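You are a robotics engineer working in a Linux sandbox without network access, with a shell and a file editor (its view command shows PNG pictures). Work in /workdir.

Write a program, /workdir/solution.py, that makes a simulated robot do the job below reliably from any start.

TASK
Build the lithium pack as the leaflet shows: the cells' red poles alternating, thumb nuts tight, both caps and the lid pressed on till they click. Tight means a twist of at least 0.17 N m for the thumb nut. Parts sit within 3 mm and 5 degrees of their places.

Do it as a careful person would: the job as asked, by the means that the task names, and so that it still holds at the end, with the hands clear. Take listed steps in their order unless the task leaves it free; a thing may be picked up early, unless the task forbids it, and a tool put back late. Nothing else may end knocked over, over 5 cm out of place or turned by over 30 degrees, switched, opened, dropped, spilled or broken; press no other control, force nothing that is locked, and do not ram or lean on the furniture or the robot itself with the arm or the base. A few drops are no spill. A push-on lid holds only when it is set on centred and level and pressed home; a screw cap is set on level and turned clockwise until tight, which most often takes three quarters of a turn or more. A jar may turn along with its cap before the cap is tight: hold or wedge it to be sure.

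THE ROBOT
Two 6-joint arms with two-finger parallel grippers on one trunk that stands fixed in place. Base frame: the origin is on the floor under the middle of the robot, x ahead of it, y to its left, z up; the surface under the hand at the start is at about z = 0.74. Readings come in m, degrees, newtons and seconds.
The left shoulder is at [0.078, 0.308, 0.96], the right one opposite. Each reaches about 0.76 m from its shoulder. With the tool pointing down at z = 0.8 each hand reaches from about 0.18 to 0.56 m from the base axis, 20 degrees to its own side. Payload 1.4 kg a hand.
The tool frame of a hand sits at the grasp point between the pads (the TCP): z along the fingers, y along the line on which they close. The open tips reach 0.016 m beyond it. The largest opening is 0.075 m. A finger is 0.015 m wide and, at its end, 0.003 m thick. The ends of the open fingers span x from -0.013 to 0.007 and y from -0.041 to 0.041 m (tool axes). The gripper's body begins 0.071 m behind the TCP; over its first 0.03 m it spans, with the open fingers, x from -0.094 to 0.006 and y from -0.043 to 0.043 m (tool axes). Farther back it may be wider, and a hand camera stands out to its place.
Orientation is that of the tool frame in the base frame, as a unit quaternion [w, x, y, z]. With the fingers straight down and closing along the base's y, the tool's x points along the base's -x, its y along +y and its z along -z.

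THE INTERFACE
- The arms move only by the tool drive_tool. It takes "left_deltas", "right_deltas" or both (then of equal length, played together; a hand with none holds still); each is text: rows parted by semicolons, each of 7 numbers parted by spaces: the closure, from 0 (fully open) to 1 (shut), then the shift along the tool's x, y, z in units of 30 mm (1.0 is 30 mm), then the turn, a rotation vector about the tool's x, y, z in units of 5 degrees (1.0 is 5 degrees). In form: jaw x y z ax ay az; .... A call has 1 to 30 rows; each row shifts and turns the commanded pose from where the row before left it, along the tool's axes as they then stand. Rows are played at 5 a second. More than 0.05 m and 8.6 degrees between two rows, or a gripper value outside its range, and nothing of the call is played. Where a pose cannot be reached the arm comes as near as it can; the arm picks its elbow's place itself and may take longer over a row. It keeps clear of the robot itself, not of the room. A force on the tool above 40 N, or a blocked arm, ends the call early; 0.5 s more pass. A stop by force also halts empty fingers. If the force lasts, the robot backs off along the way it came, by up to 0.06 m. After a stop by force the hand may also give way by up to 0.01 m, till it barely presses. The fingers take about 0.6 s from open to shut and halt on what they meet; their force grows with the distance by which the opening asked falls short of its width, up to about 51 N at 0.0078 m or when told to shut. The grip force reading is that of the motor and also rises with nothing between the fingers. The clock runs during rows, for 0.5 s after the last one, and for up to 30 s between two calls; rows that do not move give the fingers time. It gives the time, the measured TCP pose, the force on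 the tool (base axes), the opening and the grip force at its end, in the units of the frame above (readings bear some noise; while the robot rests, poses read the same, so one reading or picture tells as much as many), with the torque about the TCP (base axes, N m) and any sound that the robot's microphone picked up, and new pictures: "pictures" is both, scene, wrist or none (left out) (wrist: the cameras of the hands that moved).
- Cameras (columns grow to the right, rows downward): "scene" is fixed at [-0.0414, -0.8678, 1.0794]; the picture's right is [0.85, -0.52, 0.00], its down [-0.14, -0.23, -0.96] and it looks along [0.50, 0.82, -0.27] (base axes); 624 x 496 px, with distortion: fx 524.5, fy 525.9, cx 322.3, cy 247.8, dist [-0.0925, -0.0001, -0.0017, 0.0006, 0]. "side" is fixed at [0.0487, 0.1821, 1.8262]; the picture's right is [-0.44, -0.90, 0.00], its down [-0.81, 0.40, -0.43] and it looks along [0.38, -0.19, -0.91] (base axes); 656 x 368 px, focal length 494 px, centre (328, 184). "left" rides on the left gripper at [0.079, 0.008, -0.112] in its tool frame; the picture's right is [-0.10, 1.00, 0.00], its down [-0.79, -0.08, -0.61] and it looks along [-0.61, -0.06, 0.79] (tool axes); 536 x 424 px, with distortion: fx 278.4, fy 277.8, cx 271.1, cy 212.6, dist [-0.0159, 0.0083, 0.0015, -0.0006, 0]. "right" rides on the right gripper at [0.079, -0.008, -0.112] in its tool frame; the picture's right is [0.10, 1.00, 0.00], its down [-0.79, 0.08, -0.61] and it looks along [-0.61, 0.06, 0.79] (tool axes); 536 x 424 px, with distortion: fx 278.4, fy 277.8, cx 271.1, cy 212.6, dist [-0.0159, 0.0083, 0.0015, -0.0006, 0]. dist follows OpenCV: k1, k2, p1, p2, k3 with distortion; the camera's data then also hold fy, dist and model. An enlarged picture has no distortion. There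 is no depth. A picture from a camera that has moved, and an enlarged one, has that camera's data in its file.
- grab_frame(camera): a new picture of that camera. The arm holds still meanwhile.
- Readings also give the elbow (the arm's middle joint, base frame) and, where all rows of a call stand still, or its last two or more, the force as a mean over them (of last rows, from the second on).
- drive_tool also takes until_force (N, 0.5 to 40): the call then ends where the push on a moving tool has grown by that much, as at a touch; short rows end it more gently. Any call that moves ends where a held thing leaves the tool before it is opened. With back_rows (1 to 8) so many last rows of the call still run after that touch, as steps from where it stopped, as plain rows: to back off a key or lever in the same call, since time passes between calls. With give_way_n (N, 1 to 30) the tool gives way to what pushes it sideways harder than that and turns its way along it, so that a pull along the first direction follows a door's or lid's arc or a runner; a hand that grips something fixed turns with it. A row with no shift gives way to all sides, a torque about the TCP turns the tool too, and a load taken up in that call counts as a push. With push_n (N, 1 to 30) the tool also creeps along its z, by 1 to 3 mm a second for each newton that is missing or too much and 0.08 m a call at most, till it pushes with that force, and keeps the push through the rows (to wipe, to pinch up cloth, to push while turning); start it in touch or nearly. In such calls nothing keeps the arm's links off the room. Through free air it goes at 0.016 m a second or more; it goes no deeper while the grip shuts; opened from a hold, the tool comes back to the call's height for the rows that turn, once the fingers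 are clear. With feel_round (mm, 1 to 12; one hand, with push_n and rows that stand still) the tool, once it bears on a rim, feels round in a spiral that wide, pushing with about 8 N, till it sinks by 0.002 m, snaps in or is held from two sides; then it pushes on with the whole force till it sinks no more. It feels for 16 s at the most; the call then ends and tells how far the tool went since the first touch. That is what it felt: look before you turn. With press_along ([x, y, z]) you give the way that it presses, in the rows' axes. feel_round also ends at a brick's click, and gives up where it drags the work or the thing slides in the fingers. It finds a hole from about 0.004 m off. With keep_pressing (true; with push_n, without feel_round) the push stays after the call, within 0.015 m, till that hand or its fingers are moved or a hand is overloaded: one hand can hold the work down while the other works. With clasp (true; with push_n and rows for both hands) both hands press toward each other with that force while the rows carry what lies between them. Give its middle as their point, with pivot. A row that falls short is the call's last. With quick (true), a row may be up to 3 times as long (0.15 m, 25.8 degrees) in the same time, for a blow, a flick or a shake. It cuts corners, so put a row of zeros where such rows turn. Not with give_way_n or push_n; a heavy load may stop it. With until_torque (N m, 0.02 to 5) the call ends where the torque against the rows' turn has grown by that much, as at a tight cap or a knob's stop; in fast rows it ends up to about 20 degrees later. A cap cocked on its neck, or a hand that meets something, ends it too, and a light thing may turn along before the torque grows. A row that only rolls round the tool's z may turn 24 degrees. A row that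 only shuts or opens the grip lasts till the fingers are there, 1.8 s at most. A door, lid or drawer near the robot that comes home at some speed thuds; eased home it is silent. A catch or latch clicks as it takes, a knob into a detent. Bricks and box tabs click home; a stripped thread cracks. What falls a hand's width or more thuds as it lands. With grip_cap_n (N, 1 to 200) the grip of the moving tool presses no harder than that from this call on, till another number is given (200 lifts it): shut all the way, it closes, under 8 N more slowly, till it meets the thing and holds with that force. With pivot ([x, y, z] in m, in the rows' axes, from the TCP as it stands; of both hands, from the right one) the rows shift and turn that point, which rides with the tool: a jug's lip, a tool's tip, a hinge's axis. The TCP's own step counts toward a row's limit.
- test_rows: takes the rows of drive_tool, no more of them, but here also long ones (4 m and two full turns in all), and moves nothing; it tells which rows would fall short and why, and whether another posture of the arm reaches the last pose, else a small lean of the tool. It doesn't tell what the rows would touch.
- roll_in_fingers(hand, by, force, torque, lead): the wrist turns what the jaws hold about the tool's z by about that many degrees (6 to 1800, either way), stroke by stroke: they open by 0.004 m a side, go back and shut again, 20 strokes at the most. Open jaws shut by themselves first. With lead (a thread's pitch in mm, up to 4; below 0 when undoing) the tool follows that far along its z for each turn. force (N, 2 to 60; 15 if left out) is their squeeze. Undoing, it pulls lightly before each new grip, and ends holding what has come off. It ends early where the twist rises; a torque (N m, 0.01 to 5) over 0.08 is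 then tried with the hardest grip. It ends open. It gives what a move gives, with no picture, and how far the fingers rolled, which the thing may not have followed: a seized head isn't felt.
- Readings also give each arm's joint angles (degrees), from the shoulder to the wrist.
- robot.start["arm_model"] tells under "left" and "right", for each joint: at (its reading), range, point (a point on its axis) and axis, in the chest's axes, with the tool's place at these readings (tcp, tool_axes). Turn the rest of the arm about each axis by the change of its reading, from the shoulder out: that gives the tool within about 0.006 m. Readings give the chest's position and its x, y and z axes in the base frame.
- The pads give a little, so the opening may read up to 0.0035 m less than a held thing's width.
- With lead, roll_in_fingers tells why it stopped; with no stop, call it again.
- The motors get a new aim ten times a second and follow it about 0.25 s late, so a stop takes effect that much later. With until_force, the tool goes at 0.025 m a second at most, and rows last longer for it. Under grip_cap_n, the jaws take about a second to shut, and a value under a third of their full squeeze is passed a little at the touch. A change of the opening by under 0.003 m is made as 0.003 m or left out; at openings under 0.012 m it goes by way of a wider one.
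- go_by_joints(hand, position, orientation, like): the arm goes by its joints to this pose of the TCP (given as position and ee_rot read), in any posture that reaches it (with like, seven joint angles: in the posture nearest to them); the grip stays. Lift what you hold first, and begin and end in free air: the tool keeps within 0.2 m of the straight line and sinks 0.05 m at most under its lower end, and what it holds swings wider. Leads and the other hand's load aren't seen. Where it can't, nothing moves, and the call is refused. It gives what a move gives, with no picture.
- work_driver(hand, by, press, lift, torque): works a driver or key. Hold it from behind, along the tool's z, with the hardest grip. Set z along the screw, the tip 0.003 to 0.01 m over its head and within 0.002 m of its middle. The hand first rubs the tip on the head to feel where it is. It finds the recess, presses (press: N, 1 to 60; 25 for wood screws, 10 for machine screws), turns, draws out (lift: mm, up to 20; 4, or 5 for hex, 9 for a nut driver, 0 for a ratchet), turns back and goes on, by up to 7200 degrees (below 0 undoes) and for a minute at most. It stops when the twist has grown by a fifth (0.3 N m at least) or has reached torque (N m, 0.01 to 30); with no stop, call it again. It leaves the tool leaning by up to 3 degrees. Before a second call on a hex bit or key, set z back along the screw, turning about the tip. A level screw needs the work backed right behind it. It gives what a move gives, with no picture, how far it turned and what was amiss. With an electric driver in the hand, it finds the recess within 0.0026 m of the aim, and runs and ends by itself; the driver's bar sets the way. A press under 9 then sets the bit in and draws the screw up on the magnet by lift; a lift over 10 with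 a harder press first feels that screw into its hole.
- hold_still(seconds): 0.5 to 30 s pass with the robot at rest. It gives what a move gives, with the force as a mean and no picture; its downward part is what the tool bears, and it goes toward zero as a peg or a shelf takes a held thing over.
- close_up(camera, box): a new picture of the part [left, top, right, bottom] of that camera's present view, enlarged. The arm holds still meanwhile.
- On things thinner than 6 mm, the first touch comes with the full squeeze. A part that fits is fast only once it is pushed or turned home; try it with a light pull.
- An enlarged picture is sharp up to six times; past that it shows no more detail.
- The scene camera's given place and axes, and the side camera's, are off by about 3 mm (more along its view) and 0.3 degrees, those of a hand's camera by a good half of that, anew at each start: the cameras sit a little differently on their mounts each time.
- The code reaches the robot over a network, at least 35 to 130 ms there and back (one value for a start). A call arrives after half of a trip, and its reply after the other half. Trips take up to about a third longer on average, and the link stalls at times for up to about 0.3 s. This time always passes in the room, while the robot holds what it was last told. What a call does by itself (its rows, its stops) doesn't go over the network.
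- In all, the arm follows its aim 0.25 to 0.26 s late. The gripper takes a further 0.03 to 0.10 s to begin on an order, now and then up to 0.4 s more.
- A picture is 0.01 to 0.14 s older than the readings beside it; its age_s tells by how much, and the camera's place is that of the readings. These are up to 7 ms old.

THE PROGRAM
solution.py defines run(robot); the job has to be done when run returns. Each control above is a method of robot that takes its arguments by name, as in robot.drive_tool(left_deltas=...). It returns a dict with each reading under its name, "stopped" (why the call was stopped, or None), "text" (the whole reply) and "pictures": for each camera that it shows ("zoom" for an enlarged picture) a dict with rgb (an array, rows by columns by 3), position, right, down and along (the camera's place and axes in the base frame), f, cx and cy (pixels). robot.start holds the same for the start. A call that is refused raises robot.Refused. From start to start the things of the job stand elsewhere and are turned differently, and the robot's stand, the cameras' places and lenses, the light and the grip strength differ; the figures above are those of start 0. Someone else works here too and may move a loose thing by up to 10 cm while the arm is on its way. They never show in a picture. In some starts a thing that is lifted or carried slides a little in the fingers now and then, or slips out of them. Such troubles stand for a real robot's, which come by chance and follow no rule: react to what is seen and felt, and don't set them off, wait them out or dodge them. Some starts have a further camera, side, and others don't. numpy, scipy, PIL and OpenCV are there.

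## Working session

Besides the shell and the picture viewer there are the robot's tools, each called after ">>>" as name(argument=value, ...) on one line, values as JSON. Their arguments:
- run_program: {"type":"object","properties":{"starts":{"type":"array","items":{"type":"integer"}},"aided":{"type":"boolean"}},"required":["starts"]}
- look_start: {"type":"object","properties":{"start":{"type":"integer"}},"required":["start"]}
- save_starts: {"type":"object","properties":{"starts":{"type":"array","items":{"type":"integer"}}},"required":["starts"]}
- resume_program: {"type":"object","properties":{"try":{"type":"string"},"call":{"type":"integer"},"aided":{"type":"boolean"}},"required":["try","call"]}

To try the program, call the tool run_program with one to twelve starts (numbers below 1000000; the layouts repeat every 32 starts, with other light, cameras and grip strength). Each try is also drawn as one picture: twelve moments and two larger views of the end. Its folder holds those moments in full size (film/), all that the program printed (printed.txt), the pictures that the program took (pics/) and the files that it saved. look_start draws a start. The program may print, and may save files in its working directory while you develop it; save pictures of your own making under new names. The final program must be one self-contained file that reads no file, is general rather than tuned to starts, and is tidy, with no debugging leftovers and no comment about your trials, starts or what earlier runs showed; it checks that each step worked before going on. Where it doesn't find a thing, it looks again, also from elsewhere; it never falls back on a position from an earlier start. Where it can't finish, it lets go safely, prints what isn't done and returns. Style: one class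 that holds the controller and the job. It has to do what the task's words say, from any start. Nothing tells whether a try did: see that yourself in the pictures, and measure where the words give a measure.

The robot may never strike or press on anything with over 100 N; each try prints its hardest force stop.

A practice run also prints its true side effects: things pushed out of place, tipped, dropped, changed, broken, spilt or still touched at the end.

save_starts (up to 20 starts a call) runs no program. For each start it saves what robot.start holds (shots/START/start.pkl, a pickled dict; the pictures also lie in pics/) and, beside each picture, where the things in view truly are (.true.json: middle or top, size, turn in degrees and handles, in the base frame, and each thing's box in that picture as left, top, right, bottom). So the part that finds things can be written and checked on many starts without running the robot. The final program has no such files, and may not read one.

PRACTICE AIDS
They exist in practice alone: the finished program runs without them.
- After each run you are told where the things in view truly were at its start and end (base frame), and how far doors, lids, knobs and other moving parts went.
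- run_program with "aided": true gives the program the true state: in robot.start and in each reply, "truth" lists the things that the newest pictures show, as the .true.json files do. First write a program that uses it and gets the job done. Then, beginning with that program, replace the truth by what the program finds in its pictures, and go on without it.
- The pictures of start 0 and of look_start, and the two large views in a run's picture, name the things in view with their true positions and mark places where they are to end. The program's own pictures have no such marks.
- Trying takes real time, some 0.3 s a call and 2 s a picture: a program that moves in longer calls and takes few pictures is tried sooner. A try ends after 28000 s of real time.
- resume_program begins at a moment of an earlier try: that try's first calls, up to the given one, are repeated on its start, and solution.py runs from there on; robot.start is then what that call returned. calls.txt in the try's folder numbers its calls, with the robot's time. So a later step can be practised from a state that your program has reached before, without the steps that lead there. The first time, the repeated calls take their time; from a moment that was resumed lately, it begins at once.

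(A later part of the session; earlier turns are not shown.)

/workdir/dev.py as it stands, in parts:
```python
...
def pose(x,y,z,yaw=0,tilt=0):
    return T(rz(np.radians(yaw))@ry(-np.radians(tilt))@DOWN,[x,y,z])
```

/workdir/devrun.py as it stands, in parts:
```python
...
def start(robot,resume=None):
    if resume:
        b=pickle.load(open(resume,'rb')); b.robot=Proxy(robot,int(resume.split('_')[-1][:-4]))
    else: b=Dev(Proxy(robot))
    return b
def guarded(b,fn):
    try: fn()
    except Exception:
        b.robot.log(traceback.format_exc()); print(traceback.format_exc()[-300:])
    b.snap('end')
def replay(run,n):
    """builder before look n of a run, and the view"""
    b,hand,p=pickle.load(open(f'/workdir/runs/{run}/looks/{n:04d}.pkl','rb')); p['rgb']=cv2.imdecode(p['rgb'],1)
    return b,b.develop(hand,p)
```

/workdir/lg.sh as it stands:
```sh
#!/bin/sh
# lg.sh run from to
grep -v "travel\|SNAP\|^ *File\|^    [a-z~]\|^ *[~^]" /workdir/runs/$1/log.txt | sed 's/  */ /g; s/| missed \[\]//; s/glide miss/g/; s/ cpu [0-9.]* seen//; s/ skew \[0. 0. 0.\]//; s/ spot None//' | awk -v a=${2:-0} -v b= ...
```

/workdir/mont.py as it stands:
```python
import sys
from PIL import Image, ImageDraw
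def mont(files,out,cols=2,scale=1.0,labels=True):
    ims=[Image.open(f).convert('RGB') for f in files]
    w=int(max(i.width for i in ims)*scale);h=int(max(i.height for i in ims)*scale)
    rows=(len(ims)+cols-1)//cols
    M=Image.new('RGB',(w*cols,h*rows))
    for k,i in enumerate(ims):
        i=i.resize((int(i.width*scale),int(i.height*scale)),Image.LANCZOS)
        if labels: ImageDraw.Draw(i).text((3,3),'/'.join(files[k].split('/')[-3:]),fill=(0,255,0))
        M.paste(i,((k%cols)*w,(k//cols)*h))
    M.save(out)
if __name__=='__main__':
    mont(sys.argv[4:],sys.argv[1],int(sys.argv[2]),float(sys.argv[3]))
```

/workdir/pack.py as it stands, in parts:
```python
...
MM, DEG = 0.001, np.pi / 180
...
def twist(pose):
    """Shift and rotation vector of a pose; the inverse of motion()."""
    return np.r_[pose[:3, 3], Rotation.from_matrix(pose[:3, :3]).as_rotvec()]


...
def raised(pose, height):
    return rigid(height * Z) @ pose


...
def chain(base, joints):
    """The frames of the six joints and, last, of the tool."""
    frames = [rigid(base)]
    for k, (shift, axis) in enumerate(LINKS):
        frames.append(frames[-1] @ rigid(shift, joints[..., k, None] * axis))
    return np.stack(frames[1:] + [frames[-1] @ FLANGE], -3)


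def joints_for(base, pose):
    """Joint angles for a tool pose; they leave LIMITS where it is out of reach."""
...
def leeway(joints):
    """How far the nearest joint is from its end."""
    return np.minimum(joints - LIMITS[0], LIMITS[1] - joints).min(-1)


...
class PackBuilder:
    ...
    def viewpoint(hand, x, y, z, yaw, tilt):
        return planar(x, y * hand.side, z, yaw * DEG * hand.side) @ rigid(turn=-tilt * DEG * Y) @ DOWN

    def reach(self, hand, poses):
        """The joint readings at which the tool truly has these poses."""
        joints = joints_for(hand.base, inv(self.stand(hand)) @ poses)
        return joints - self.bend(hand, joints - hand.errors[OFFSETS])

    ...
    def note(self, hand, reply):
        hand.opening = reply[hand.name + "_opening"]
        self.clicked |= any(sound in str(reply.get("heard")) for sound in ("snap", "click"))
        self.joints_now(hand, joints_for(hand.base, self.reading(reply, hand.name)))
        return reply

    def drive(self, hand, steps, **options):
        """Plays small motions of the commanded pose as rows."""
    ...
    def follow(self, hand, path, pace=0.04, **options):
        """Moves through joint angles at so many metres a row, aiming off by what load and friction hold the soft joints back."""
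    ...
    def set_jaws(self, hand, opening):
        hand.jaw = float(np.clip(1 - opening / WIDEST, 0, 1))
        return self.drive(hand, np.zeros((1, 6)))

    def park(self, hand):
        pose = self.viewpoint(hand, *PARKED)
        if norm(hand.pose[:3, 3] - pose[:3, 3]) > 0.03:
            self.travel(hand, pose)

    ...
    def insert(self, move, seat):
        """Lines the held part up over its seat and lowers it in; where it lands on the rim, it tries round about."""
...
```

View /workdir/tmp/m.png

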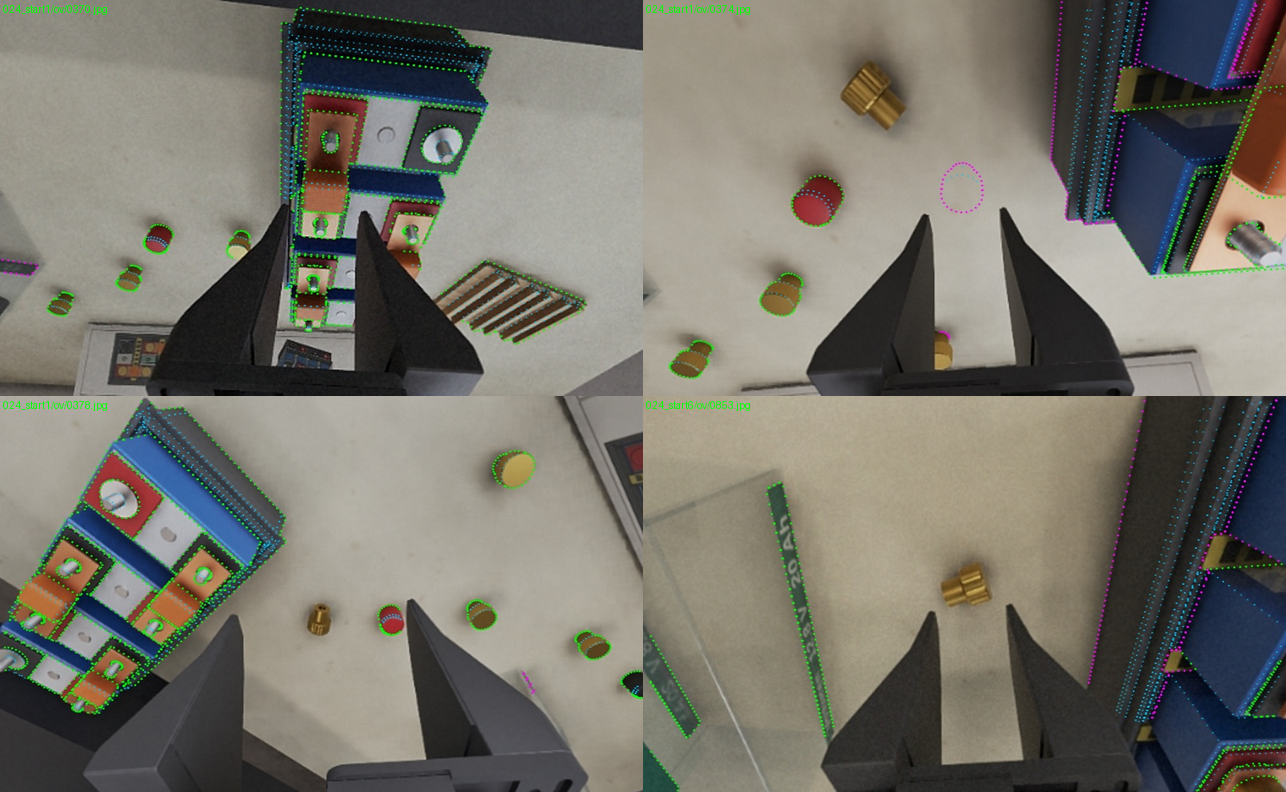

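```bash
cd /workdir && grep -h "out of reach" runs/024_start4/log.txt | sed -n '1,4p' | cut -c1-330; ./lg.sh 024_start4 60 125 130 | grep -v "jaws\|line_up\|bear\|release" | sed 's/look left .*in hand/look in hand/' | grep -v "look left" | head -70
```

```text
 100  126.7        ! drive_tool {} None ["left hand out of reach, approached as far as the arm can: row 1 (row 1: the arm can't take that pose from this posture; short by 0.0 m and 4.0 degrees)"]
 483  525.5      ! drive_tool {} None ["left hand out of reach, approached as far as the arm can: row 2 (row 2: the arm would meet the robot's body; short by 0.008 m and 0.0 degrees)"]
 484  526.2        ! drive_tool {} None ["left hand out of reach, approached as far as the arm can: row 1 (row 1: the arm would meet the robot's body; short by 0.007 m and 0.0 degrees)"]
 485  527.0        ! drive_tool {} None ["left hand out of reach, approached as far as the arm can: row 1 (row 1: the arm would meet the robot's body; short by 0.008 m and 0.0 degrees)"]
 61 93.1 g [1.7 0.3 2.4] [-0.3 -0.4 0.1] F [-4.4 -0.8 0. ] z 94.6
 62 93.9 g [ 0.3 -0.1 2.1] [-0.1 -0.1 0.1] F [ 5. -0.3 0.9] z 94.3
 64 95.3 g [ 0.1 -0.5 2.4] [-0.1 -0.1 0.2] F [ 0.5 -0.6 1.2] z 68.6
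 65 96.0 g [-0.4 0.1 0.5] [-0.1 0. 0.2] F [-0.8 0.2 0.5] z 66.7
 67 97.2 lift left 0.032
 68 98.6 g [-4.5 -0.7 -7.6] [ 0.3 1.3 -0.1] F [-1.4 0. -1.8] z 31.5
 69 98.6 look in hand [ 7.6 0.1 -4.5 -0.6 1.2 2.7]
 69 98.6 insert [left spacer 8 tilt 10 cost 0.2] spacer at (0, 0)
 71 102.8 look in hand [ 3.3 1.4 -7.4 1. -2.3 -0.1]
 72 104.2 g [-1.2 1.1 1.2] [0.5 0. 0.1] F [2.3 0.1 0.8] z 76.6
 73 104.9 g [-1.5 0.5 -2.1] [-0.3 0.3 0.1] F [-1.1 1.5 0.8] z 73.3
 74 105.7 g [-1.4 0. -1.2] [-0.2 0.5 0.2] F [-1.4 0.1 -0.4] z 74.2
 75 106.4 g [-1.1 0.2 -0.9] [-0.1 0.3 0.2] F [ 2.1 -1.9 0.2] z 74.5
 76 107.2 g [-1. 0.9 -1. ] [-0.1 0.5 0.2] F [ 0.2 0.2 -0.5] z 74.4
 77 107.2 look in hand [ 3.4 1.5 -7.8 1. -2.4 -0.1]
 78 108.3 g [-1.3 0.4 -0. ] [0. 0.3 0. ] F [-2.7 0.7 -2.8] z 75.4
 79 109.1 g [-1.2 0.4 -0. ] [ 0. 0.3 -0. ] F [-0.7 0.3 -0.4] z 75.4
 80 109.8 g [-1.4 0.6 -0.5] [ 0.1 -0. -0. ] F [ 1.3 -0.1 -0.1] z 74.9
 81 110.6 g [-1.3 0.6 0. ] [ 0. 0.1 -0. ] F [-2.8 1.9 1. ] z 75.4
 82 111.3 g [-1. 0.4 0.6] [ 0. 0.1 -0. ] F [-3. 1.3 -1. ] z 76.0
 83 111.3 look in hand [ 3.4 1.5 -7.9 1. -2.4 -0.1]
 84 112.5 g [-1.2 0.5 0.7] [ 0. 0.3 -0.1] F [-4.2 1.9 -0.4] z 76.1
 85 113.2 g [-1.1 0.4 0.4] [ 0. 0.2 -0.1] F [-1.5 1.1 -0.6] z 75.8
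 86 114.0 g [-1.1 0.5 -0.2] [-0. 0.4 0. ] F [-3.7 1.7 -0.4] z 75.2
 87 114.8 g [-1.1 0.4 -0.1] [0. 0.4 0. ] F [0.4 1. 0.2] z 75.3
 88 115.5 g [-1.1 0.4 -0.1] [0. 0.4 0. ] F [-2.1 0.3 -0.1] z 75.3
 89 115.5 look in hand [ 3.4 1.5 -8. 1. -2.4 -0.1]
 90 116.6 g [-1.2 0.9 0.2] [-0.1 0.4 -0. ] F [ 0.6 -0.6 0.1] z 75.6
 91 117.4 g [-1. 0.8 -0.1] [-0. 0.1 0.1] F [ 1.2 -1.2 -0.1] z 75.4
 92 118.2 g [-1.1 0.8 -0.2] [-0. 0.1 0.1] F [-0.5 0.9 0.4] z 75.3
 93 118.9 g [-1. 0.7 0. ] [-0.1 0.2 0.1] F [-3. 2.4 -0.6] z 75.4
 94 119.7 g [-0.7 0.7 0.4] [-0.2 0.2 -0.1] F [ 0.9 -0.1 -1.3] z 75.8
 95 119.7 look in hand [ 3.4 1.5 -8. 1. -2.4 -0.1]
 96 121.8 g [-1.6 1.1 2.8] [-0.2 0.5 0. ] F [-0.8 1. 1. ] z 57.2
 96 121.8 LANDED spacer [ 0.5 1.9 51.8] tilt 0.5 in
 97 123.6 g [-1.3 1.3 15.6] [-0.2 0.5 0. ] F [-2.8 1.6 9.9] z 18.0
 97 123.6 fasten left spacer at (0, 0)
 100 126.7 ! drive_tool {} None ["left hand out of reach, approached as far as the arm can: row 1 (row 1: the arm can't take that 
 100 126.7 withdraw left spacer 8
 101 128.5 g [16.2 -8.1 -1.3] [-0.2 0.7 -0. ] F [ 3.7 -2.7 -1.3] z 100.4
 102 128.5 INSPECT spacer at (0, 0) [3.2 9.6 0.2] True False
 102 128.5 fill spacer at (0, 0)
 102 128.5 INSPECT spacer at (0, 0) [3.2 9.6 0.2] True False
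 102 128.5 take [left spacer 8 tilt 0 cost 0.0]
 106 132.1 g [ 1.8 0.4 -2.4] [-0.5 3.1 0.4] F [ 2. -2.2 -0.8] z 93.7
 107 132.9 g [ 2.5 -0.4 1.3] [-0.1 0.9 0.1] F [ 0.5 -0.1 -0.7] z 97.4
 108 133.7 g [ 2.9 -0.9 1.6] [-0.1 0.6 -0.2] F [ 1.6 -1. 0.2] z 97.6
 109 134.4 g [ 2.6 -1.3 1.5] [-0. 0.4 -0.3] F [ 2.2 -1.3 -1. ] z 97.6
 110 135.3 g [ 1.5 -1.6 1.9] [0.3 0.5 0.1] F [-4.5 2.9 0.1] z 98.0
 112 136.3 g [ 1.8 -1.5 3.4] [0.1 0.1 0.1] F [-6.1 3.7 0.5] z 99.0
 113 137.1 g [ 2. -1.7 3.7] [0.1 0.1 0. ] F [-2.2 0.7 0.3] z 99.2
 114 137.8 g [ 1.6 -1.5 4.1] [0.1 0.4 0. ] F [-2. 0. -0.6] z 99.7
 115 138.6 g [ 2.3 -1. 4.3] [-0.2 0.1 -0. ] F [-3.9 2.1 -1. ] z 99.9
 116 139.4 g [ 2.5 -1.1 4.1] [-0.2 0.1 -0. ] F [ 0.2 1.1 -0.2] z 99.7
 118 140.4 g [ 2.1 -1. 3.6] [-0.1 -0.1 -0.1] F [ 1.2 -0.3 0.3] z 99.2
 119 141.2 g [ 1.8 -1.9 3.4] [0.2 0.1 0. ] F [ 0.2 -0.8 -0.2] z 99.1
 120 141.9 g [ 1.6 -1.8 3.6] [0.2 0.1 0.1] F [-0.4 0.4 -0.3] z 99.3
 121 142.7 g [ 2.3 -1.2 3.9] [-0.1 -0.1 0. ] F [-1.4 0.6 -0.1] z 99.5
 122 143.5 g [ 2.2 -1.2 4.1] [-0.1 -0.1 0. ] F [-0.9 0.8 -0.3] z 99.7
 124 144.4 g [ 2.1 -1.2 4.7] [-0.1 0.3 -0.1] F [-2.7 2.2 0.3] z 100.3
 125 145.2 g [ 3. -1.7 4.2] [-0.1 0.2 -0.1] F [-1.7 1.1 -0.5] z 99.8
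```

```bash
cd /workdir && ls runs/024_start4/ov | sed -n '10,60p' | tr '\n' ' '; python3 mont.py tmp/m.png 3 0.55 runs/024_start4/ov/00{69,71}.jpg $(ls runs/024_start4/ov/00{8,9}*.jpg | sed -n '1p;5p') runs/024_start4/ov/0102.jpg runs/024_start4/ov/0160.jpg $(ls runs/024_start4/ov/04{0,1}*.jpg | head -3)
```

```text
0063.jpg 0066.jpg 0069.jpg 0071.jpg 0077.jpg 0083.jpg 0089.jpg 0095.jpg 0102.jpg 0105.jpg 0111.jpg 0117.jpg 0123.jpg 0129.jpg 0136.jpg 0142.jpg 0148.jpg 0154.jpg 0160.jpg 0163.jpg 0167.jpg 0173.jpg 0176.jpg 0178.jpg 0184.jpg 0190.jpg 0196.jpg 0202.jpg 0204.jpg 0210.jpg 0216.jpg 0222.jpg 0228.jpg 0235.jpg 0238.jpg 0242.jpg 0245.jpg 0248.jpg 0250.jpg 0256.jpg 0263.jpg 0266.jpg 0269.jpg 0271.jpg 0274.jpg 0276.jpg 0279.jpg 0285.jpg 0287.jpg 0293.jpg 0300.jpg 
```

View /workdir/tmp/m.png

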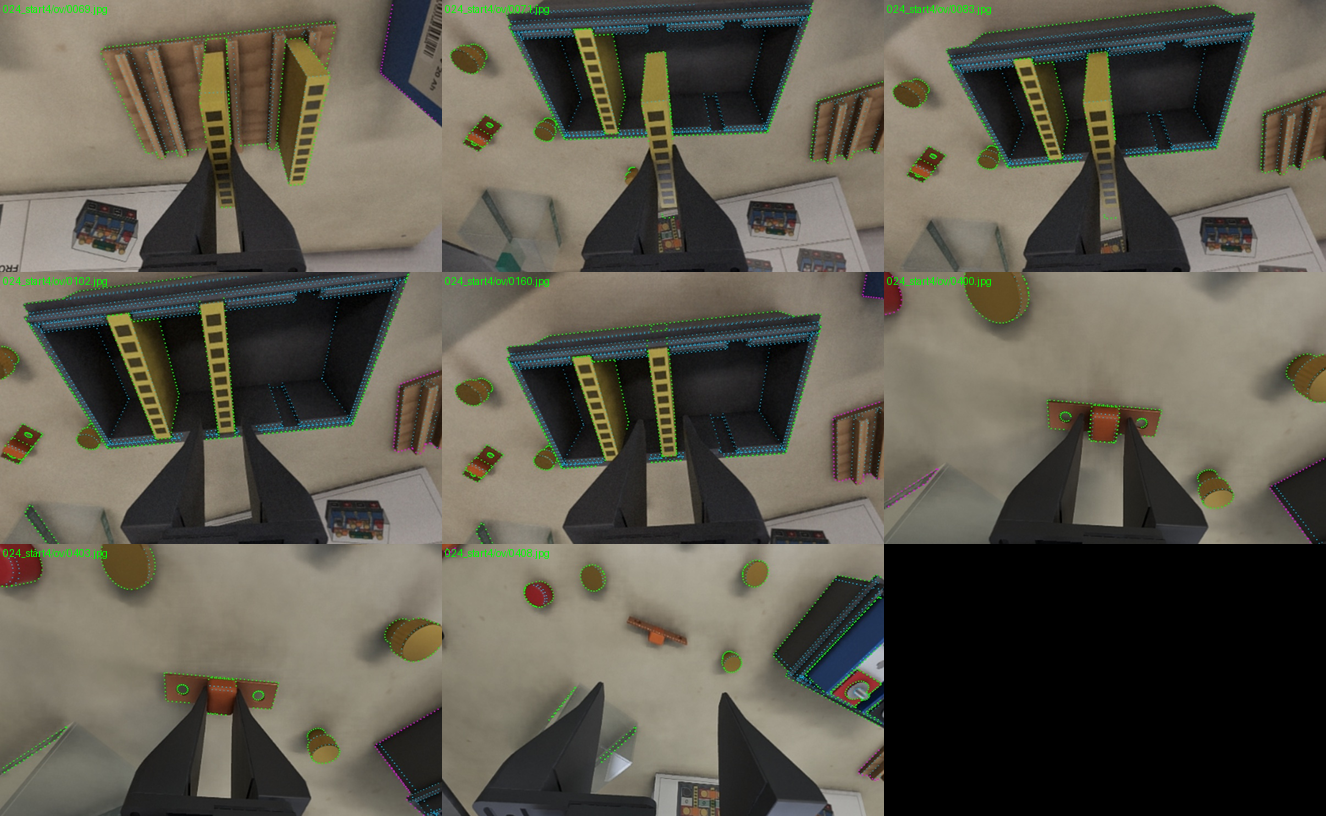

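```bash
cd /workdir && cat > st.py <<'EOF'
"""hand state at looks: st.py run n..."""
import sys,devrun,glob
from devrun import *
run=sys.argv[1]
for n in sys.argv[2:]:
    b,v=replay(run,int(n)); h=v.hand
    print(n,h.name,'joints',v.joints/DEG,'aim',joints_for(h.base,h.aim)/DEG,'trim',h.trim/DEG,'tcp',h.pose[:3,3]/MM)
EOF
python3 st.py 024_start4 66 69 77 95 102 111 129 160; python3 st.py 024_start4 $(ls runs/024_start4/looks | sed 's/.pkl//' | awk '$1>=480 && $1<=545' | head -9);  python3 st.py 024_start1 740 746 809 812 816; sed -n '97,101p' runs/024_start4/calls.txt | cut -c1-250
```

```text
66 left joints [  6.3  50.3 -18.4 -39.2  -0.6  -7.7] aim [  6.4  50.7 -18.3 -39.1  -0.8  -7.4] trim [ 0.1  0.3  0.1  0.  -0.2  0.1] tcp [504.5 354.8 806.7]
69 left joints [  6.4  49.2 -22.  -33.2  -0.7  -7.5] aim [  6.4  48.5 -21.8 -33.4  -0.8  -7.4] trim [ 0.1  0.3  0.1  0.  -0.2  0.1] tcp [501.7 354.3 830.8]
77 left joints [-31.   23.3  12.3 -39.6   2.9  10.7] aim [-31.1  22.7  12.2 -40.2   3.   11.2] trim [-0.1 -0.2 -0.2 -0.3  0.2  0.3] tcp [340.8 122.8 866. ]
95 left joints [-31.   23.2  12.3 -39.6   3.   11. ] aim [-31.2  23.   11.5 -42.2   3.5  11.3] trim [-0.1 -0.1 -0.8 -2.3  0.5  0.4] tcp [341.2 122.7 866.9]
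102 left joints [-30.8  29.6   9.1 -41.9   2.9  10.6] aim [-31.1  25.3  14.4 -46.7   3.3  11.2] trim [-0.1 -0.1 -0.8 -2.3  0.5  0.4] tcp [355.9 115.3 840.4]
111 left joints [-29.6  30.2   9.6 -37.4  -0.9   9.5] aim [-30.   27.   13.6 -41.2  -0.5  10. ] trim [-0.2 -2.5  2.5 -2.5  0.   0.3] tcp [335.5 125.1 838. ]
129 left joints [-29.9  30.9   8.1 -35.8  -0.1   9.4] aim [-30.   28.   12.3 -39.7  -0.    9.7] trim [-0.2 -2.5  2.5 -2.5  0.2  0.1] tcp [337.  125.2 840.2]
160 left joints [-29.9  30.8   7.  -34.   -0.1   9.8] aim [-30.2  27.7  10.4 -37.4   0.1  10.2] trim [-0.2 -2.5  2.5 -2.5  0.2  0.5] tcp [336.1 124.9 845.8]
0482 left joints [-70.5  62.8 -36.2 -27.   10.1  73.8] aim [-70.8  62.8 -35.9 -27.1  10.2  74. ] trim [-0.2 -0.   0.2 -0.1  0.1  0.1] tcp [ 203.4 -175.7  777.8]
0489 left joints [-70.5  63.2 -35.5 -28.1  10.1  73.8] aim [-70.9  66.6 -33.9 -31.9  10.3  74.6] trim [-0.3  2.5  1.1 -2.5  0.1  0.6] tcp [ 202.8 -174.9  771. ]
0495 left joints [-70.5  63.2 -35.5 -28.1  10.1  73.8] aim [-71.   66.6 -32.6 -31.9  10.3  75.1] trim [-0.4  2.5  2.4 -2.5  0.1  1.1] tcp [ 202.8 -175.   770.9]
0501 left joints [-70.6  63.2 -35.5 -28.1  10.1  73.8] aim [-71.1  66.6 -32.5 -31.9  10.3  75.7] trim [-0.5  2.5  2.5 -2.5  0.1  1.7] tcp [ 202.7 -175.   770.9]
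0507 left joints [-70.7  63.6 -35.9 -27.8  10.1  74.1] aim [-71.1  66.6 -32.5 -31.9  10.2  76. ] trim [-0.5  2.5  2.5 -2.5  0.   2. ] tcp [ 201.6 -175.6  769.7]
0510 left joints [-70.6  63.2 -38.6 -23.7  10.2  74.1] aim [-71.1  64.9 -34.1 -28.5  10.2  76. ] trim [-0.5  2.5  2.5 -2.5  0.   2. ] tcp [ 200.8 -173.2  784.5]
0512 left joints [-29.9  23.1  -4.6 -26.3   1.1   8.4] aim [-30.1  21.9   4.  -32.9   2.2  10. ] trim [0. 0. 0. 0. 0. 0.] tcp [370.3 108.9 938.8]
0518 left joints [-30.4  22.6   0.8 -32.2   2.4  10. ] aim [-30.9  22.2   8.7 -38.3   4.   11.8] trim [-0.5 -0.4  2.5 -2.5  1.6  1.7] tcp [370.5 110.2 918.8]
0524 left joints [-30.4  22.7   0.8 -32.1   2.8  10.2] aim [-30.6  22.5   8.6 -38.2   4.2  11.9] trim [-0.4 -0.2  2.5 -2.5  1.8  1.8] tcp [370.1 111.  918.3]
740 right joints [ 57.5  61.5 -58.   -7.9   1.9 -23.7] aim [ 57.2  62.6 -61.8  -4.3   1.6 -23.4] trim [-0.3  0.1 -1.   2.5 -0.2  0.1] tcp [305.1  98.1 882.8]
746 right joints [ 57.3  61.4 -59.   -8.2   1.8 -23.5] aim [ 56.9  63.2 -63.   -4.4   1.8 -23.2] trim [-0.4  0.7 -2.3  2.5 -0.1  0.3] tcp [307.1 101.8 886.2]
809 right joints [ 57.2  64.7 -64.6 -10.3   1.7 -24.6] aim [ 57.1  68.  -68.   -2.    1.5 -25.2] trim [0. 0. 0. 0. 0. 0.] tcp [321.3 120.7 880.2]
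812 right joints [ 33.3  64.  -67.4 -16.6   1.4  -1.5] aim [ 33.2  64.7 -69.1 -16.    1.4  -1.4] trim [0. 0. 0. 0. 0. 0.] tcp [507.8 -10.4 902.3]
816 right joints [ 50.1  46.8 -40.9 -11.3   2.2  56. ] aim [ 50.   47.3 -41.3 -11.    2.2  56.1] trim [0. 0. 0. 0. 0. 0.] tcp [382.8  16.2 925.9]
97 123.6 s drive_tool
98 124.3 s drive_tool
99 125.1 s drive_tool
100 126.7 s drive_tool
101 128.5 s drive_tool
```

```bash
cd /workdir && ./lg.sh 024_start2 700 812 130 | grep -v "jaws\|line_up\|bear\|release\| g \[" | sed 's/look right .*in hand/look in hand/' | cut -c1-120 | head -48; ./lg.sh 024_start3 226 247 130 | grep -v "jaws\|line_up\|bear" | sed 's/look left .*in hand/look in hand/'; python3 mont.py tmp/m.png 3 0.55 $(ls runs/024_start2/ov/07{1,4,7,9}*.jpg | sed -n '1p;4p;7p;9p') runs/024_start2/ov/0805.jpg $(ls runs/024_start3/ov/02{3,4}*.jpg | tail -7 | sed -n '1p;3p;5p;7p')
```

```text
 703 1092.4 look in hand [-0.8 -0.1 -1.2 0
 709 1097.2 look in hand [-0
 714 1101.0 look in hand [-1
 715 1103.1 LANDED nut [-1.6 0.1 6.5] tilt 0.9 RIM
 716 1103.1 look in hand [-1
 722 1107.9 look in hand [-1
 728 1112.4 look in hand [-1
 729 1114.5 LANDED nut [0.2 0.3 6.3] tilt 0.5 RIM
 730 1114.5 look in hand [-1
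 736 1119.2 look in hand [-1
 742 1124.0 look in hand [-1
 744 1125.2 look in hand [-1
 745 1127.3 LANDED nut [-0.3 -0. 6. ] tilt 0.8 RIM
 746 1127.3 look in hand [-1
 749 1129.5 look in hand [-1
 755 1134.3 look in hand [-1
 761 1139.1 look in hand [-1
 765 1141.9 look in hand [-1
 766 1144.0 LANDED nut [-0.2 1.2 5.8] tilt 0.8 RIM
 767 1144.0 look in hand [-1
 770 1146.2 look in hand [-1
 774 1149.0 look in hand [-1
 775 1151.1 LANDED nut [-2. 0.1 5.9] tilt 0.4 RIM
 776 1151.1 look in hand [-1
 782 1155.8 look in hand [-1
 788 1160.2 look in hand [-1
 791 1162.3 look in hand [-1
 792 1164.3 LANDED nut [ 1.2 -0.8 5.4] tilt 0.4 in
 793 1165.2 fasten right nut at (25, 25)
 794 1170.8 swing -156 Mz 0.03 nut [ 19.3 22.2 118. ]
 797 1180.0 swing 222 Mz 0.02 nut [ 22.8 20.2 112.7]
 798 1180.0 look right nut16 nut14 nut13 bar12 bar11 bar10 spacer9 cell5 cell4 cell3 cell2 case0 | missed ['spacer 8', '
 799 1180.0 look right nut16 nut14 nut13 bar12 bar11 bar10 spacer9 cell5 cell4 cell2 case0 | missed ['spacer 8', 'nut 17
 799 1180.0 TROUBLE the nut is not where it should be
 799 1180.0 recover
 799 1180.0 search 1 
 799 1180.0 fill nut at (25, 25)
 799 1180.0 INSPECT nut at (25, 25) [0.7 0.7 0. ] False False
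 799 1180.0 take [left nut 17 tilt 0 cost 0.0]
 804 1197.1 look left nut16 nut15 nut13 bar12 bar11 bar10 spacer8 spacer7 lid6 cell5 cell4 cell3 case0 | missed ['nut 17
 805 1197.1 look left nut16 nut15 nut13 bar12 bar11 bar10 spacer7 lid6 cell5 cell4 cell3 case0 | missed ['nut 17'] 
 805 1197.1 TROUBLE the nut is not where it should be
 805 1197.1 recover
 805 1197.1 search 1 
 805 1197.1 fill nut at (25, 25)
 805 1197.1 INSPECT nut at (25, 25) [6.6 0.7 0. ] False False
 805 1197.1 take [left nut 17 tilt 0 cost 0.0]
 808 1200.1 look left nut16 nut15 nut13 bar12 bar11 bar10 spacer8 spacer7 lid6 cell5 cell4 cell3 case0 | missed ['nut 17
 226 298.6 look left cell4 | missed ['rack 1'] 
 227 300.1 g [0.5 0.1 3.7] [ 0.5 -0.3 -0. ] F [ 0. -1.1 0.6] z 93.7
 228 300.9 g [-0.3 0.6 1.5] [ 0.2 -0.3 -0.4] F [-1.5 -0.8 1. ] z 91.5
 229 300.9 look left cell4 | missed ['rack 1'] 
 230 302.0 lift left 0.039
 231 304.2 g [-1.5 -0.5 -4.9] [-0.2 0.4 -0.2] F [-5.2 -1.6 -7.8] z 31.8
 232 304.2 look in hand [ 0.9 0. 0.8 -0.1 -0.1 0.1]
 232 304.2 set_down [left cell 4 tilt 20 cost 10.2 spot [0.488, 0.426]]
 234 307.1 look in hand [ 0.9 0. 0.9 -0.1 -0.1 0.1]
 235 308.4 g [ 0.2 1.8 13.1] [ 0.3 0.2 -0.2] F [3.2 1.7 1.2] z 19.1
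 236 309.1 g [ 0.4 1.6 12.5] [ 0.3 0.2 -0.2] F [6.7 2.6 5.7] z 18.5
 237 309.9 g [ 0.7 1.5 12.3] [ 0.5 -0.1 -0.1] F [1.5 2. 9. ] z 18.3
 238 310.6 g [ 0.4 1.3 12.2] [ 0.8 -0.2 0.1] F [-1.3 0.7 8.9] z 18.2
 239 311.4 g [ 0.8 1.3 12.1] [ 1.1 -0.2 0.1] F [-2.7 1. 8.5] z 18.1
 240 312.6 g [ 1.1 1.2 19.9] [ 1.1 -0.2 0.1] F [ 0.9 1.5 11.6] z 17.9
 240 312.6 release left 
 242 314.7 withdraw left cell 4
 243 315.7 g [ -1.4 -4.1 -30.9] [-1.1 -0. -0.3] F [-6.9 -0.9 -1.1] z 73.7
 244 315.7 look left | missed ['rack 1', 'cell 4'] 
 245 315.7 look left | missed ['rack 1', 'cell 4'] 
 245 315.7 TROUBLE the cell is not where it should be
 245 315.7 recover
 245 315.7 search 1 
 245 315.7 look_at 
```

View /workdir/tmp/m.png

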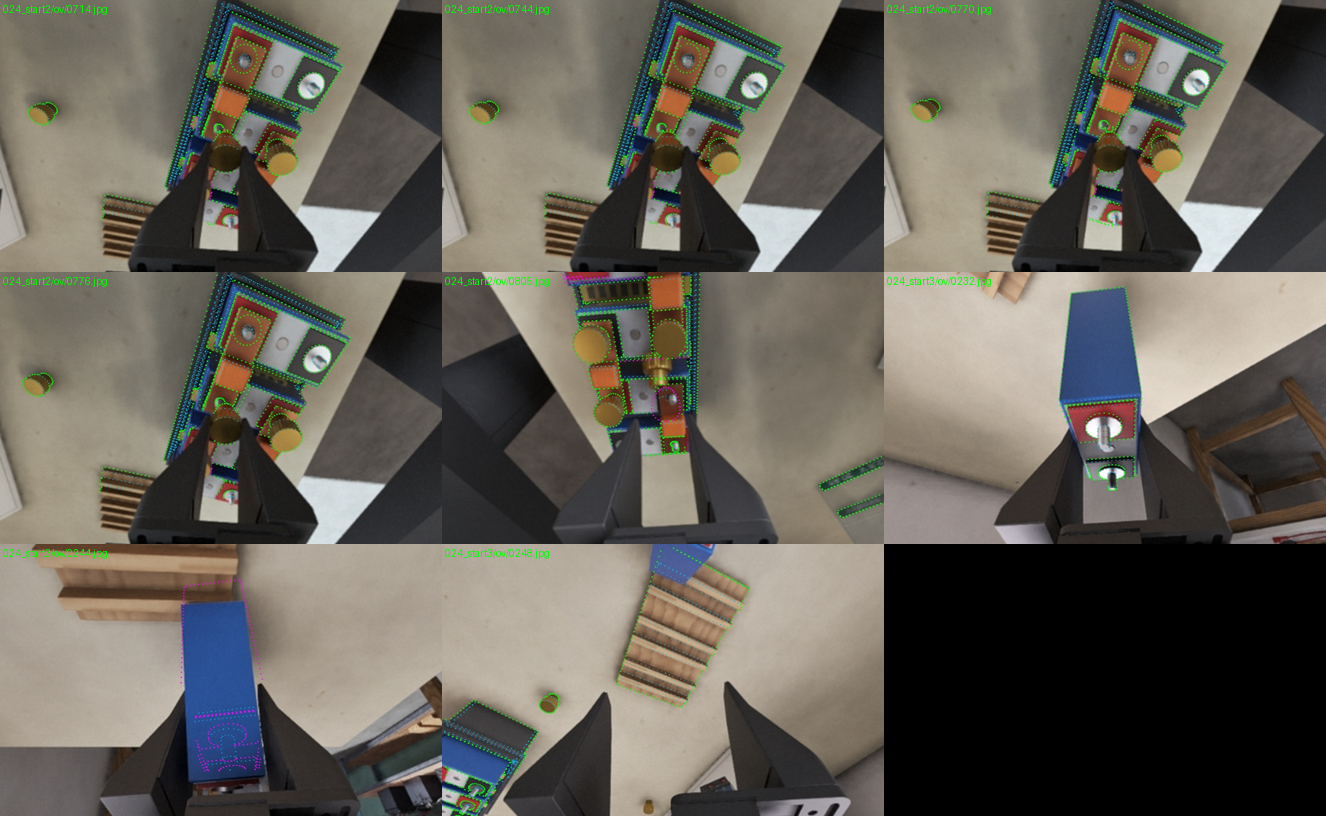

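```bash
cd /workdir
cat > solution.py <<'EOF'
import sys; sys.path.insert(0,'/workdir')
import devrun, numpy as np, re
from pack import *
def run(robot):
    b=devrun.start(robot); L=b.robot.log; R=b.robot
    h=b.hands[0]
    def ruler(tag):
        out=[]
        for row in ('0 -20 0 0 0 0 0','0 0 25 0 0 0 0','0 0 0 -20 0 0 0','0 0 0 0 0 0 34','0 0 0 0 0 20 0'):
            t=robot.test_rows(left_deltas=row)['text']; R.n+=1
            out.append(re.findall(r'short by ([0-9.]+) m and ([0-9.]+)',t)[:1])
            if tag=='first': L(t[:400])
        L(tag,out,'off aim',twist(inv(h.aim)@chain(h.base,h.joints)[6])/devrun.U)
    def sync():
        q=np.roll(Rotation.from_matrix(h.aim[:3,:3]).as_quat(),1); t=R.t
        r=b.note(h,R.go_by_joints(hand='left',position=h.aim[:3,3].tolist(),orientation=q.tolist(),like=R.last['left_joint angles']))
        L('sync took %.1f'%(R.t-t),r['left_joint angles'])
    def job():
        b.follow(h,b.reach(h,b.viewpoint(h,0.36,0.3,0.95,0,0)))
        ruler('first')
        sync(); ruler('sync same')
        sync(); ruler('sync same')
        aim=h.aim.copy(); b.drive(h,np.array([[0.01,0.008,-0.01,0.03,0.03,0.04]])); ruler('moved'); h.aim=aim
        sync(); ruler('sync back')
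        b.drive(h,np.zeros((2,6))); ruler('zero rows')
        aim=h.aim.copy(); b.drive(h,np.array([[0.002,0.001,-0.002,0.01,0.0,0.01]])); ruler('moved little'); h.aim=aim
        sync(); ruler('sync back')
        # out of reach and back
        b.drive(h,np.tile([[0,0,0,0,0,0.14]],(17,1))); L([k for k in R.last if 'left' in k or 'reach' in k],R.last['stopped']); b.drive(h,np.tile([[0,0,0,0,0,-0.14]],(17,1))); ruler('after limit')
        sync(); ruler('sync back')
        b.set_jaws(h,0); sync(); ruler('closed')
    devrun.guarded(b,job)
EOF
```

```text
(no output)
```

>>> run_program(starts=[2])

```text
start 2: the program ran to its end; ended at 23 s after 68 calls; force stops 0; side effects: none; picture: runs/025_start2/film.png
truly, at the start (base frame, m): cell case middle [0.459, 0.048, 0.774], turned -89.0 degrees; lithium cell middle [0.325, 0.456, 0.798], turned -109.0 degrees; lithium cell middle [0.405, 0.311, 0.798], turned -118.0 degrees; lithium cell middle [0.32, 0.29, 0.798], turned -168.0 degrees; lithium cell middle [0.303, 0.156, 0.798], turned -16.0 degrees; air spacer middle [0.542, 0.364, 0.779], turned -100.0 degrees; air spacer middle [0.532, 0.31, 0.779], turned -100.0 degrees; air spacer middle [0.523, 0.256, 0.779], turned -100.0 degrees; bus bar middle [0.405, -0.21, 0.747], turned 25.0 degrees; bus bar middle [0.307, -0.228, 0.747], turned 3.0 degrees; bus bar middle [0.297, -0.401, 0.747], turned 33.0 degrees; thumb nut middle [0.607, 0.076, 0.752], turned 154.0 degrees; thumb nut middle [0.417, -0.276, 0.752], turned -150.0 degrees; thumb nut middle [0.557, 0.13, 0.752], turned -137.0 degrees; thumb nut middle [0.441, -0.117, 0.752], turned -164.0 degrees; thumb nut middle [0.373, -0.098, 0.752], turned 178.0 degrees
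truly, at the end (base frame, m): cell case middle [0.459, 0.048, 0.774], turned -89.0 degrees; lithium cell middle [0.325, 0.456, 0.798], turned -109.0 degrees; lithium cell middle [0.405, 0.311, 0.798], turned -118.0 degrees; lithium cell middle [0.32, 0.29, 0.798], turned -168.0 degrees; lithium cell middle [0.303, 0.156, 0.798], turned -16.0 degrees; air spacer middle [0.542, 0.364, 0.779], turned -100.0 degrees; air spacer middle [0.532, 0.31, 0.779], turned -100.0 degrees; air spacer middle [0.523, 0.256, 0.779], turned -100.0 degrees; bus bar middle [0.405, -0.21, 0.747], turned 25.0 degrees; bus bar middle [0.307, -0.228, 0.747], turned 3.0 degrees; bus bar middle [0.297, -0.401, 0.747], turned 33.0 degrees; thumb nut middle [0.607, 0.076, 0.752], turned 154.0 degrees; thumb nut middle [0.417, -0.276, 0.752], turned -150.0 degrees; thumb nut middle [0.557, 0.13, 0.752], turned -137.0 degrees; thumb nut middle [0.441, -0.117, 0.752], turned -164.0 degrees; thumb nut middle [0.373, -0.098, 0.752], turned 178.0 degrees
```

```bash
cd /workdir && cat runs/025_start2/log.txt | cut -c1-400
```

```text
   2    1.8  left hand would fall short: row 1 (row 1: joint 4 at its end (1 is at the shoulder); short by 0.481 m and 0.0 degrees; no clear posture reaches the last pose from here)
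   3    1.8  left hand would fall short: row 1 (row 1: joint 4 at its end (1 is at the shoulder); short by 0.438 m and 0.0 degrees; no clear posture reaches the last pose from here)
   4    1.8  left hand would fall short: row 1 (row 1: joint 4 at its end (1 is at the shoulder); short by 0.526 m and 0.0 degrees; no clear posture reaches the last pose from here)
   5    1.8  left hand would fall short: row 1 (row 1: joint 6 at its end (1 is at the shoulder); short by 0.002 m and 45.0 degrees; no clear posture reaches the last pose from here)
   6    1.8  left hand would fall short: row 1 (row 1: joint 4 at its end (1 is at the shoulder); short by 0.002 m and 84.0 degrees; no clear posture reaches the last pose from here)
   6    1.8  first [[('0.481', '0.0')], [('0.438', '0.0')], [('0.526', '0.0')], [('0.002', '45.0')], [('0.002', '84.0')]] off aim [ 2.   0.4  0.1  0.  -0.1  0.1]
   7    3.0  sync took 1.2 [-0.2, 16.0, 0.0, 93.4, 70.6, 90.0, -0.2]
  12    3.0  sync same [[('0.481', '0.0')], [('0.438', '0.0')], [('0.526', '0.0')], [('0.002', '45.0')], [('0.001', '84.0')]] off aim [ 2.1  0.5  0.   0.  -0.1  0.1]
  13    4.2  sync took 1.2 [-0.2, 15.9, 0.0, 93.3, 70.6, 90.0, -0.2]
  18    4.2  sync same [[('0.481', '0.0')], [('0.438', '0.0')], [('0.526', '0.0')], [('0.002', '45.0')], [('0.001', '84.0')]] off aim [ 1.9  0.3 -0.4  0.  -0.1  0.1]
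  24    5.4  moved [[('0.49', '0.0')], [('0.471', '0.0')], [('0.542', '0.0')], [('0.001', '49.0')], [('0.001', '87.0')]] off aim [ 1.2 -1.4  2.  -0.1  0.3 -0. ]
  25    6.6  sync took 1.2 [-0.3, 15.9, 0.0, 92.9, 70.7, 89.9, -0.1]
  30    6.6  sync back [[('0.481', '0.0')], [('0.438', '0.0')], [('0.526', '0.0')], [('0.002', '45.0')], [('0.001', '84.0')]] off aim [ 0.5  0.4 -1.7  0.2 -0.4 -0. ]
  36    8.0  zero rows [[('0.481', '0.0')], [('0.438', '0.0')], [('0.526', '0.0')], [('0.002', '45.0')], [('0.001', '84.0')]] off aim [ 0.6  0.4 -0.4  0.2 -0.1 -0.1]
  42    9.4  moved little [[('0.481', '0.0')], [('0.442', '0.0')], [('0.528', '0.0')], [('0.002', '45.0')], [('0.002', '84.0')]] off aim [-1.2  0.8  1.  -0.1 -0.3 -0.1]
  43   10.7  sync took 1.3 [-0.2, 16.4, 0.0, 92.8, 70.8, 89.9, -0.2]
  48   10.7  sync back [[('0.481', '0.0')], [('0.438', '0.0')], [('0.526', '0.0')], [('0.002', '45.0')], [('0.001', '84.0')]] off aim [ 0.3 -0.1 -0.1  0.2  0.1  0.1]
  49   15.1  ! drive_tool {} None ['left hand out of reach, approached as far as the arm can: row 17 (row 17: joint 6 at its end (1 is at the shoulder); short by 0.001 m and 8.0 degrees)']
  49   15.1  ['left_position', 'left_ee_rot', 'left_force', 'left_moment', 'left_opening', 'left_gripper_force', 'left_joint angles', 'left_elbow', 'left hand out of reach, approached as far as the arm can', "left joints allow a turn about the tool's z of"] None
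  55   19.0  after limit [[('0.48', '0.0')], [('0.372', '0.0')], [('0.526', '0.0')], [('0.001', '34.0')], [('0.002', '84.0')]] off aim [ -0.4  -2.6  -0.1  -0.4  -0.2 -10.5]
  56   20.3  sync took 1.3 [-0.5, 16.4, 0.0, 92.8, 70.7, 90.1, 0.1]
  61   20.3  sync back [[('0.481', '0.0')], [('0.438', '0.0')], [('0.526', '0.0')], [('0.002', '45.0')], [('0.001', '84.0')]] off aim [-0.5  1.8 -0.2 -0.1 -0.2 -0.5]
  62   22.1  jaws 0.0 -> 0.0 35.8
  63   22.9  sync took 0.8 [-0.2, 16.4, 0.0, 92.8, 70.7, 90.1, 0.0]
  68   22.9  closed [[('0.481', '0.0')], [('0.438', '0.0')], [('0.526', '0.0')], [('0.002', '45.0')], [('0.001', '84.0')]] off aim [-0.4  0.4  0.2 -0.1 -0.1 -0. ]
  68   22.9  SNAP end
```

```bash
cd /workdir
cat > solution.py <<'EOF'
import sys; sys.path.insert(0,'/workdir')
import devrun, numpy as np, re, pickle
from pack import *
def run(robot):
    b=devrun.start(robot); L=b.robot.log; R=b.robot
    h=b.hands[0]; rng=np.random.default_rng(0); units=np.repeat([30*MM,5*DEG],3)
    def job():
        b.park(b.hands[1]); out=[]
        while len(out)<260:
            x,y,yaw,tilt=rng.uniform(0.15,0.25),rng.uniform(-0.2,0.6),rng.uniform(-180,180),rng.choice([0,0,10,20,30,45,-20,-40])
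            top=b.viewpoint(h,x,y,0.92,yaw,tilt); low=raised(top,-0.18)
            J=joints_for(h.base,np.array([top,low]))
            if leeway(J).min()<4*DEG: continue
            path=chain(h.base,np.linspace(joints_for(h.base,h.aim),J[0],7))[:,6]
            poses=np.r_[path,[low]]
            rows=';'.join(' '.join(f'{v:.4f}' for v in [0.55,*(twist(s)/units)]) for s in inv(poses[:-1])@poses[1:])
            try: t=robot.test_rows(left_deltas=rows)['text']
            except robot.Refused as e: t='REFUSED '+str(e)
            out.append((top,low,J,t))
        pickle.dump((h.base,out),open('probe.pkl','wb'))
    devrun.guarded(b,job)
EOF
```

```text
(no output)
```

>>> run_program(starts=[2])

```text
start 2: the program ran to its end; ended at 25 s after 261 calls; force stops 0; side effects: none; picture: runs/026_start2/film.png
truly, at the start (base frame, m): cell case middle [0.459, 0.048, 0.774], turned -89.0 degrees; lithium cell middle [0.325, 0.456, 0.798], turned -109.0 degrees; lithium cell middle [0.405, 0.311, 0.798], turned -118.0 degrees; lithium cell middle [0.32, 0.29, 0.798], turned -168.0 degrees; lithium cell middle [0.303, 0.156, 0.798], turned -16.0 degrees; air spacer middle [0.542, 0.364, 0.779], turned -100.0 degrees; air spacer middle [0.532, 0.31, 0.779], turned -100.0 degrees; air spacer middle [0.523, 0.256, 0.779], turned -100.0 degrees; bus bar middle [0.405, -0.21, 0.747], turned 25.0 degrees; bus bar middle [0.307, -0.228, 0.747], turned 3.0 degrees; bus bar middle [0.297, -0.401, 0.747], turned 33.0 degrees; thumb nut middle [0.607, 0.076, 0.752], turned 154.0 degrees; thumb nut middle [0.417, -0.276, 0.752], turned -150.0 degrees; thumb nut middle [0.557, 0.13, 0.752], turned -137.0 degrees; thumb nut middle [0.441, -0.117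, 0.752], turned -164.0 degrees; thumb nut middle [0.373, -0.098, 0.752], turned 178.0 degrees
truly, at the end (base frame, m): cell case middle [0.459, 0.048, 0.774], turned -89.0 degrees; lithium cell middle [0.325, 0.456, 0.798], turned -109.0 degrees; lithium cell middle [0.405, 0.311, 0.798], turned -118.0 degrees; lithium cell middle [0.32, 0.29, 0.798], turned -168.0 degrees; lithium cell middle [0.303, 0.156, 0.798], turned -16.0 degrees; air spacer middle [0.542, 0.364, 0.779], turned -100.0 degrees; air spacer middle [0.532, 0.31, 0.779], turned -100.0 degrees; air spacer middle [0.523, 0.256, 0.779], turned -100.0 degrees; bus bar middle [0.405, -0.21, 0.747], turned 25.0 degrees; bus bar middle [0.307, -0.228, 0.747], turned 3.0 degrees; bus bar middle [0.297, -0.401, 0.747], turned 33.0 degrees; thumb nut middle [0.607, 0.076, 0.752], turned 154.0 degrees; thumb nut middle [0.417, -0.276, 0.752], turned -150.0 degrees; thumb nut middle [0.557, 0.13, 0.752], turned -137.0 degrees; thumb nut middle [0.441, -0.117, 0.752], turned -164.0 degrees; thumb nut middle [0.373, -0.098, 0.752], turned 178.0 degrees
```

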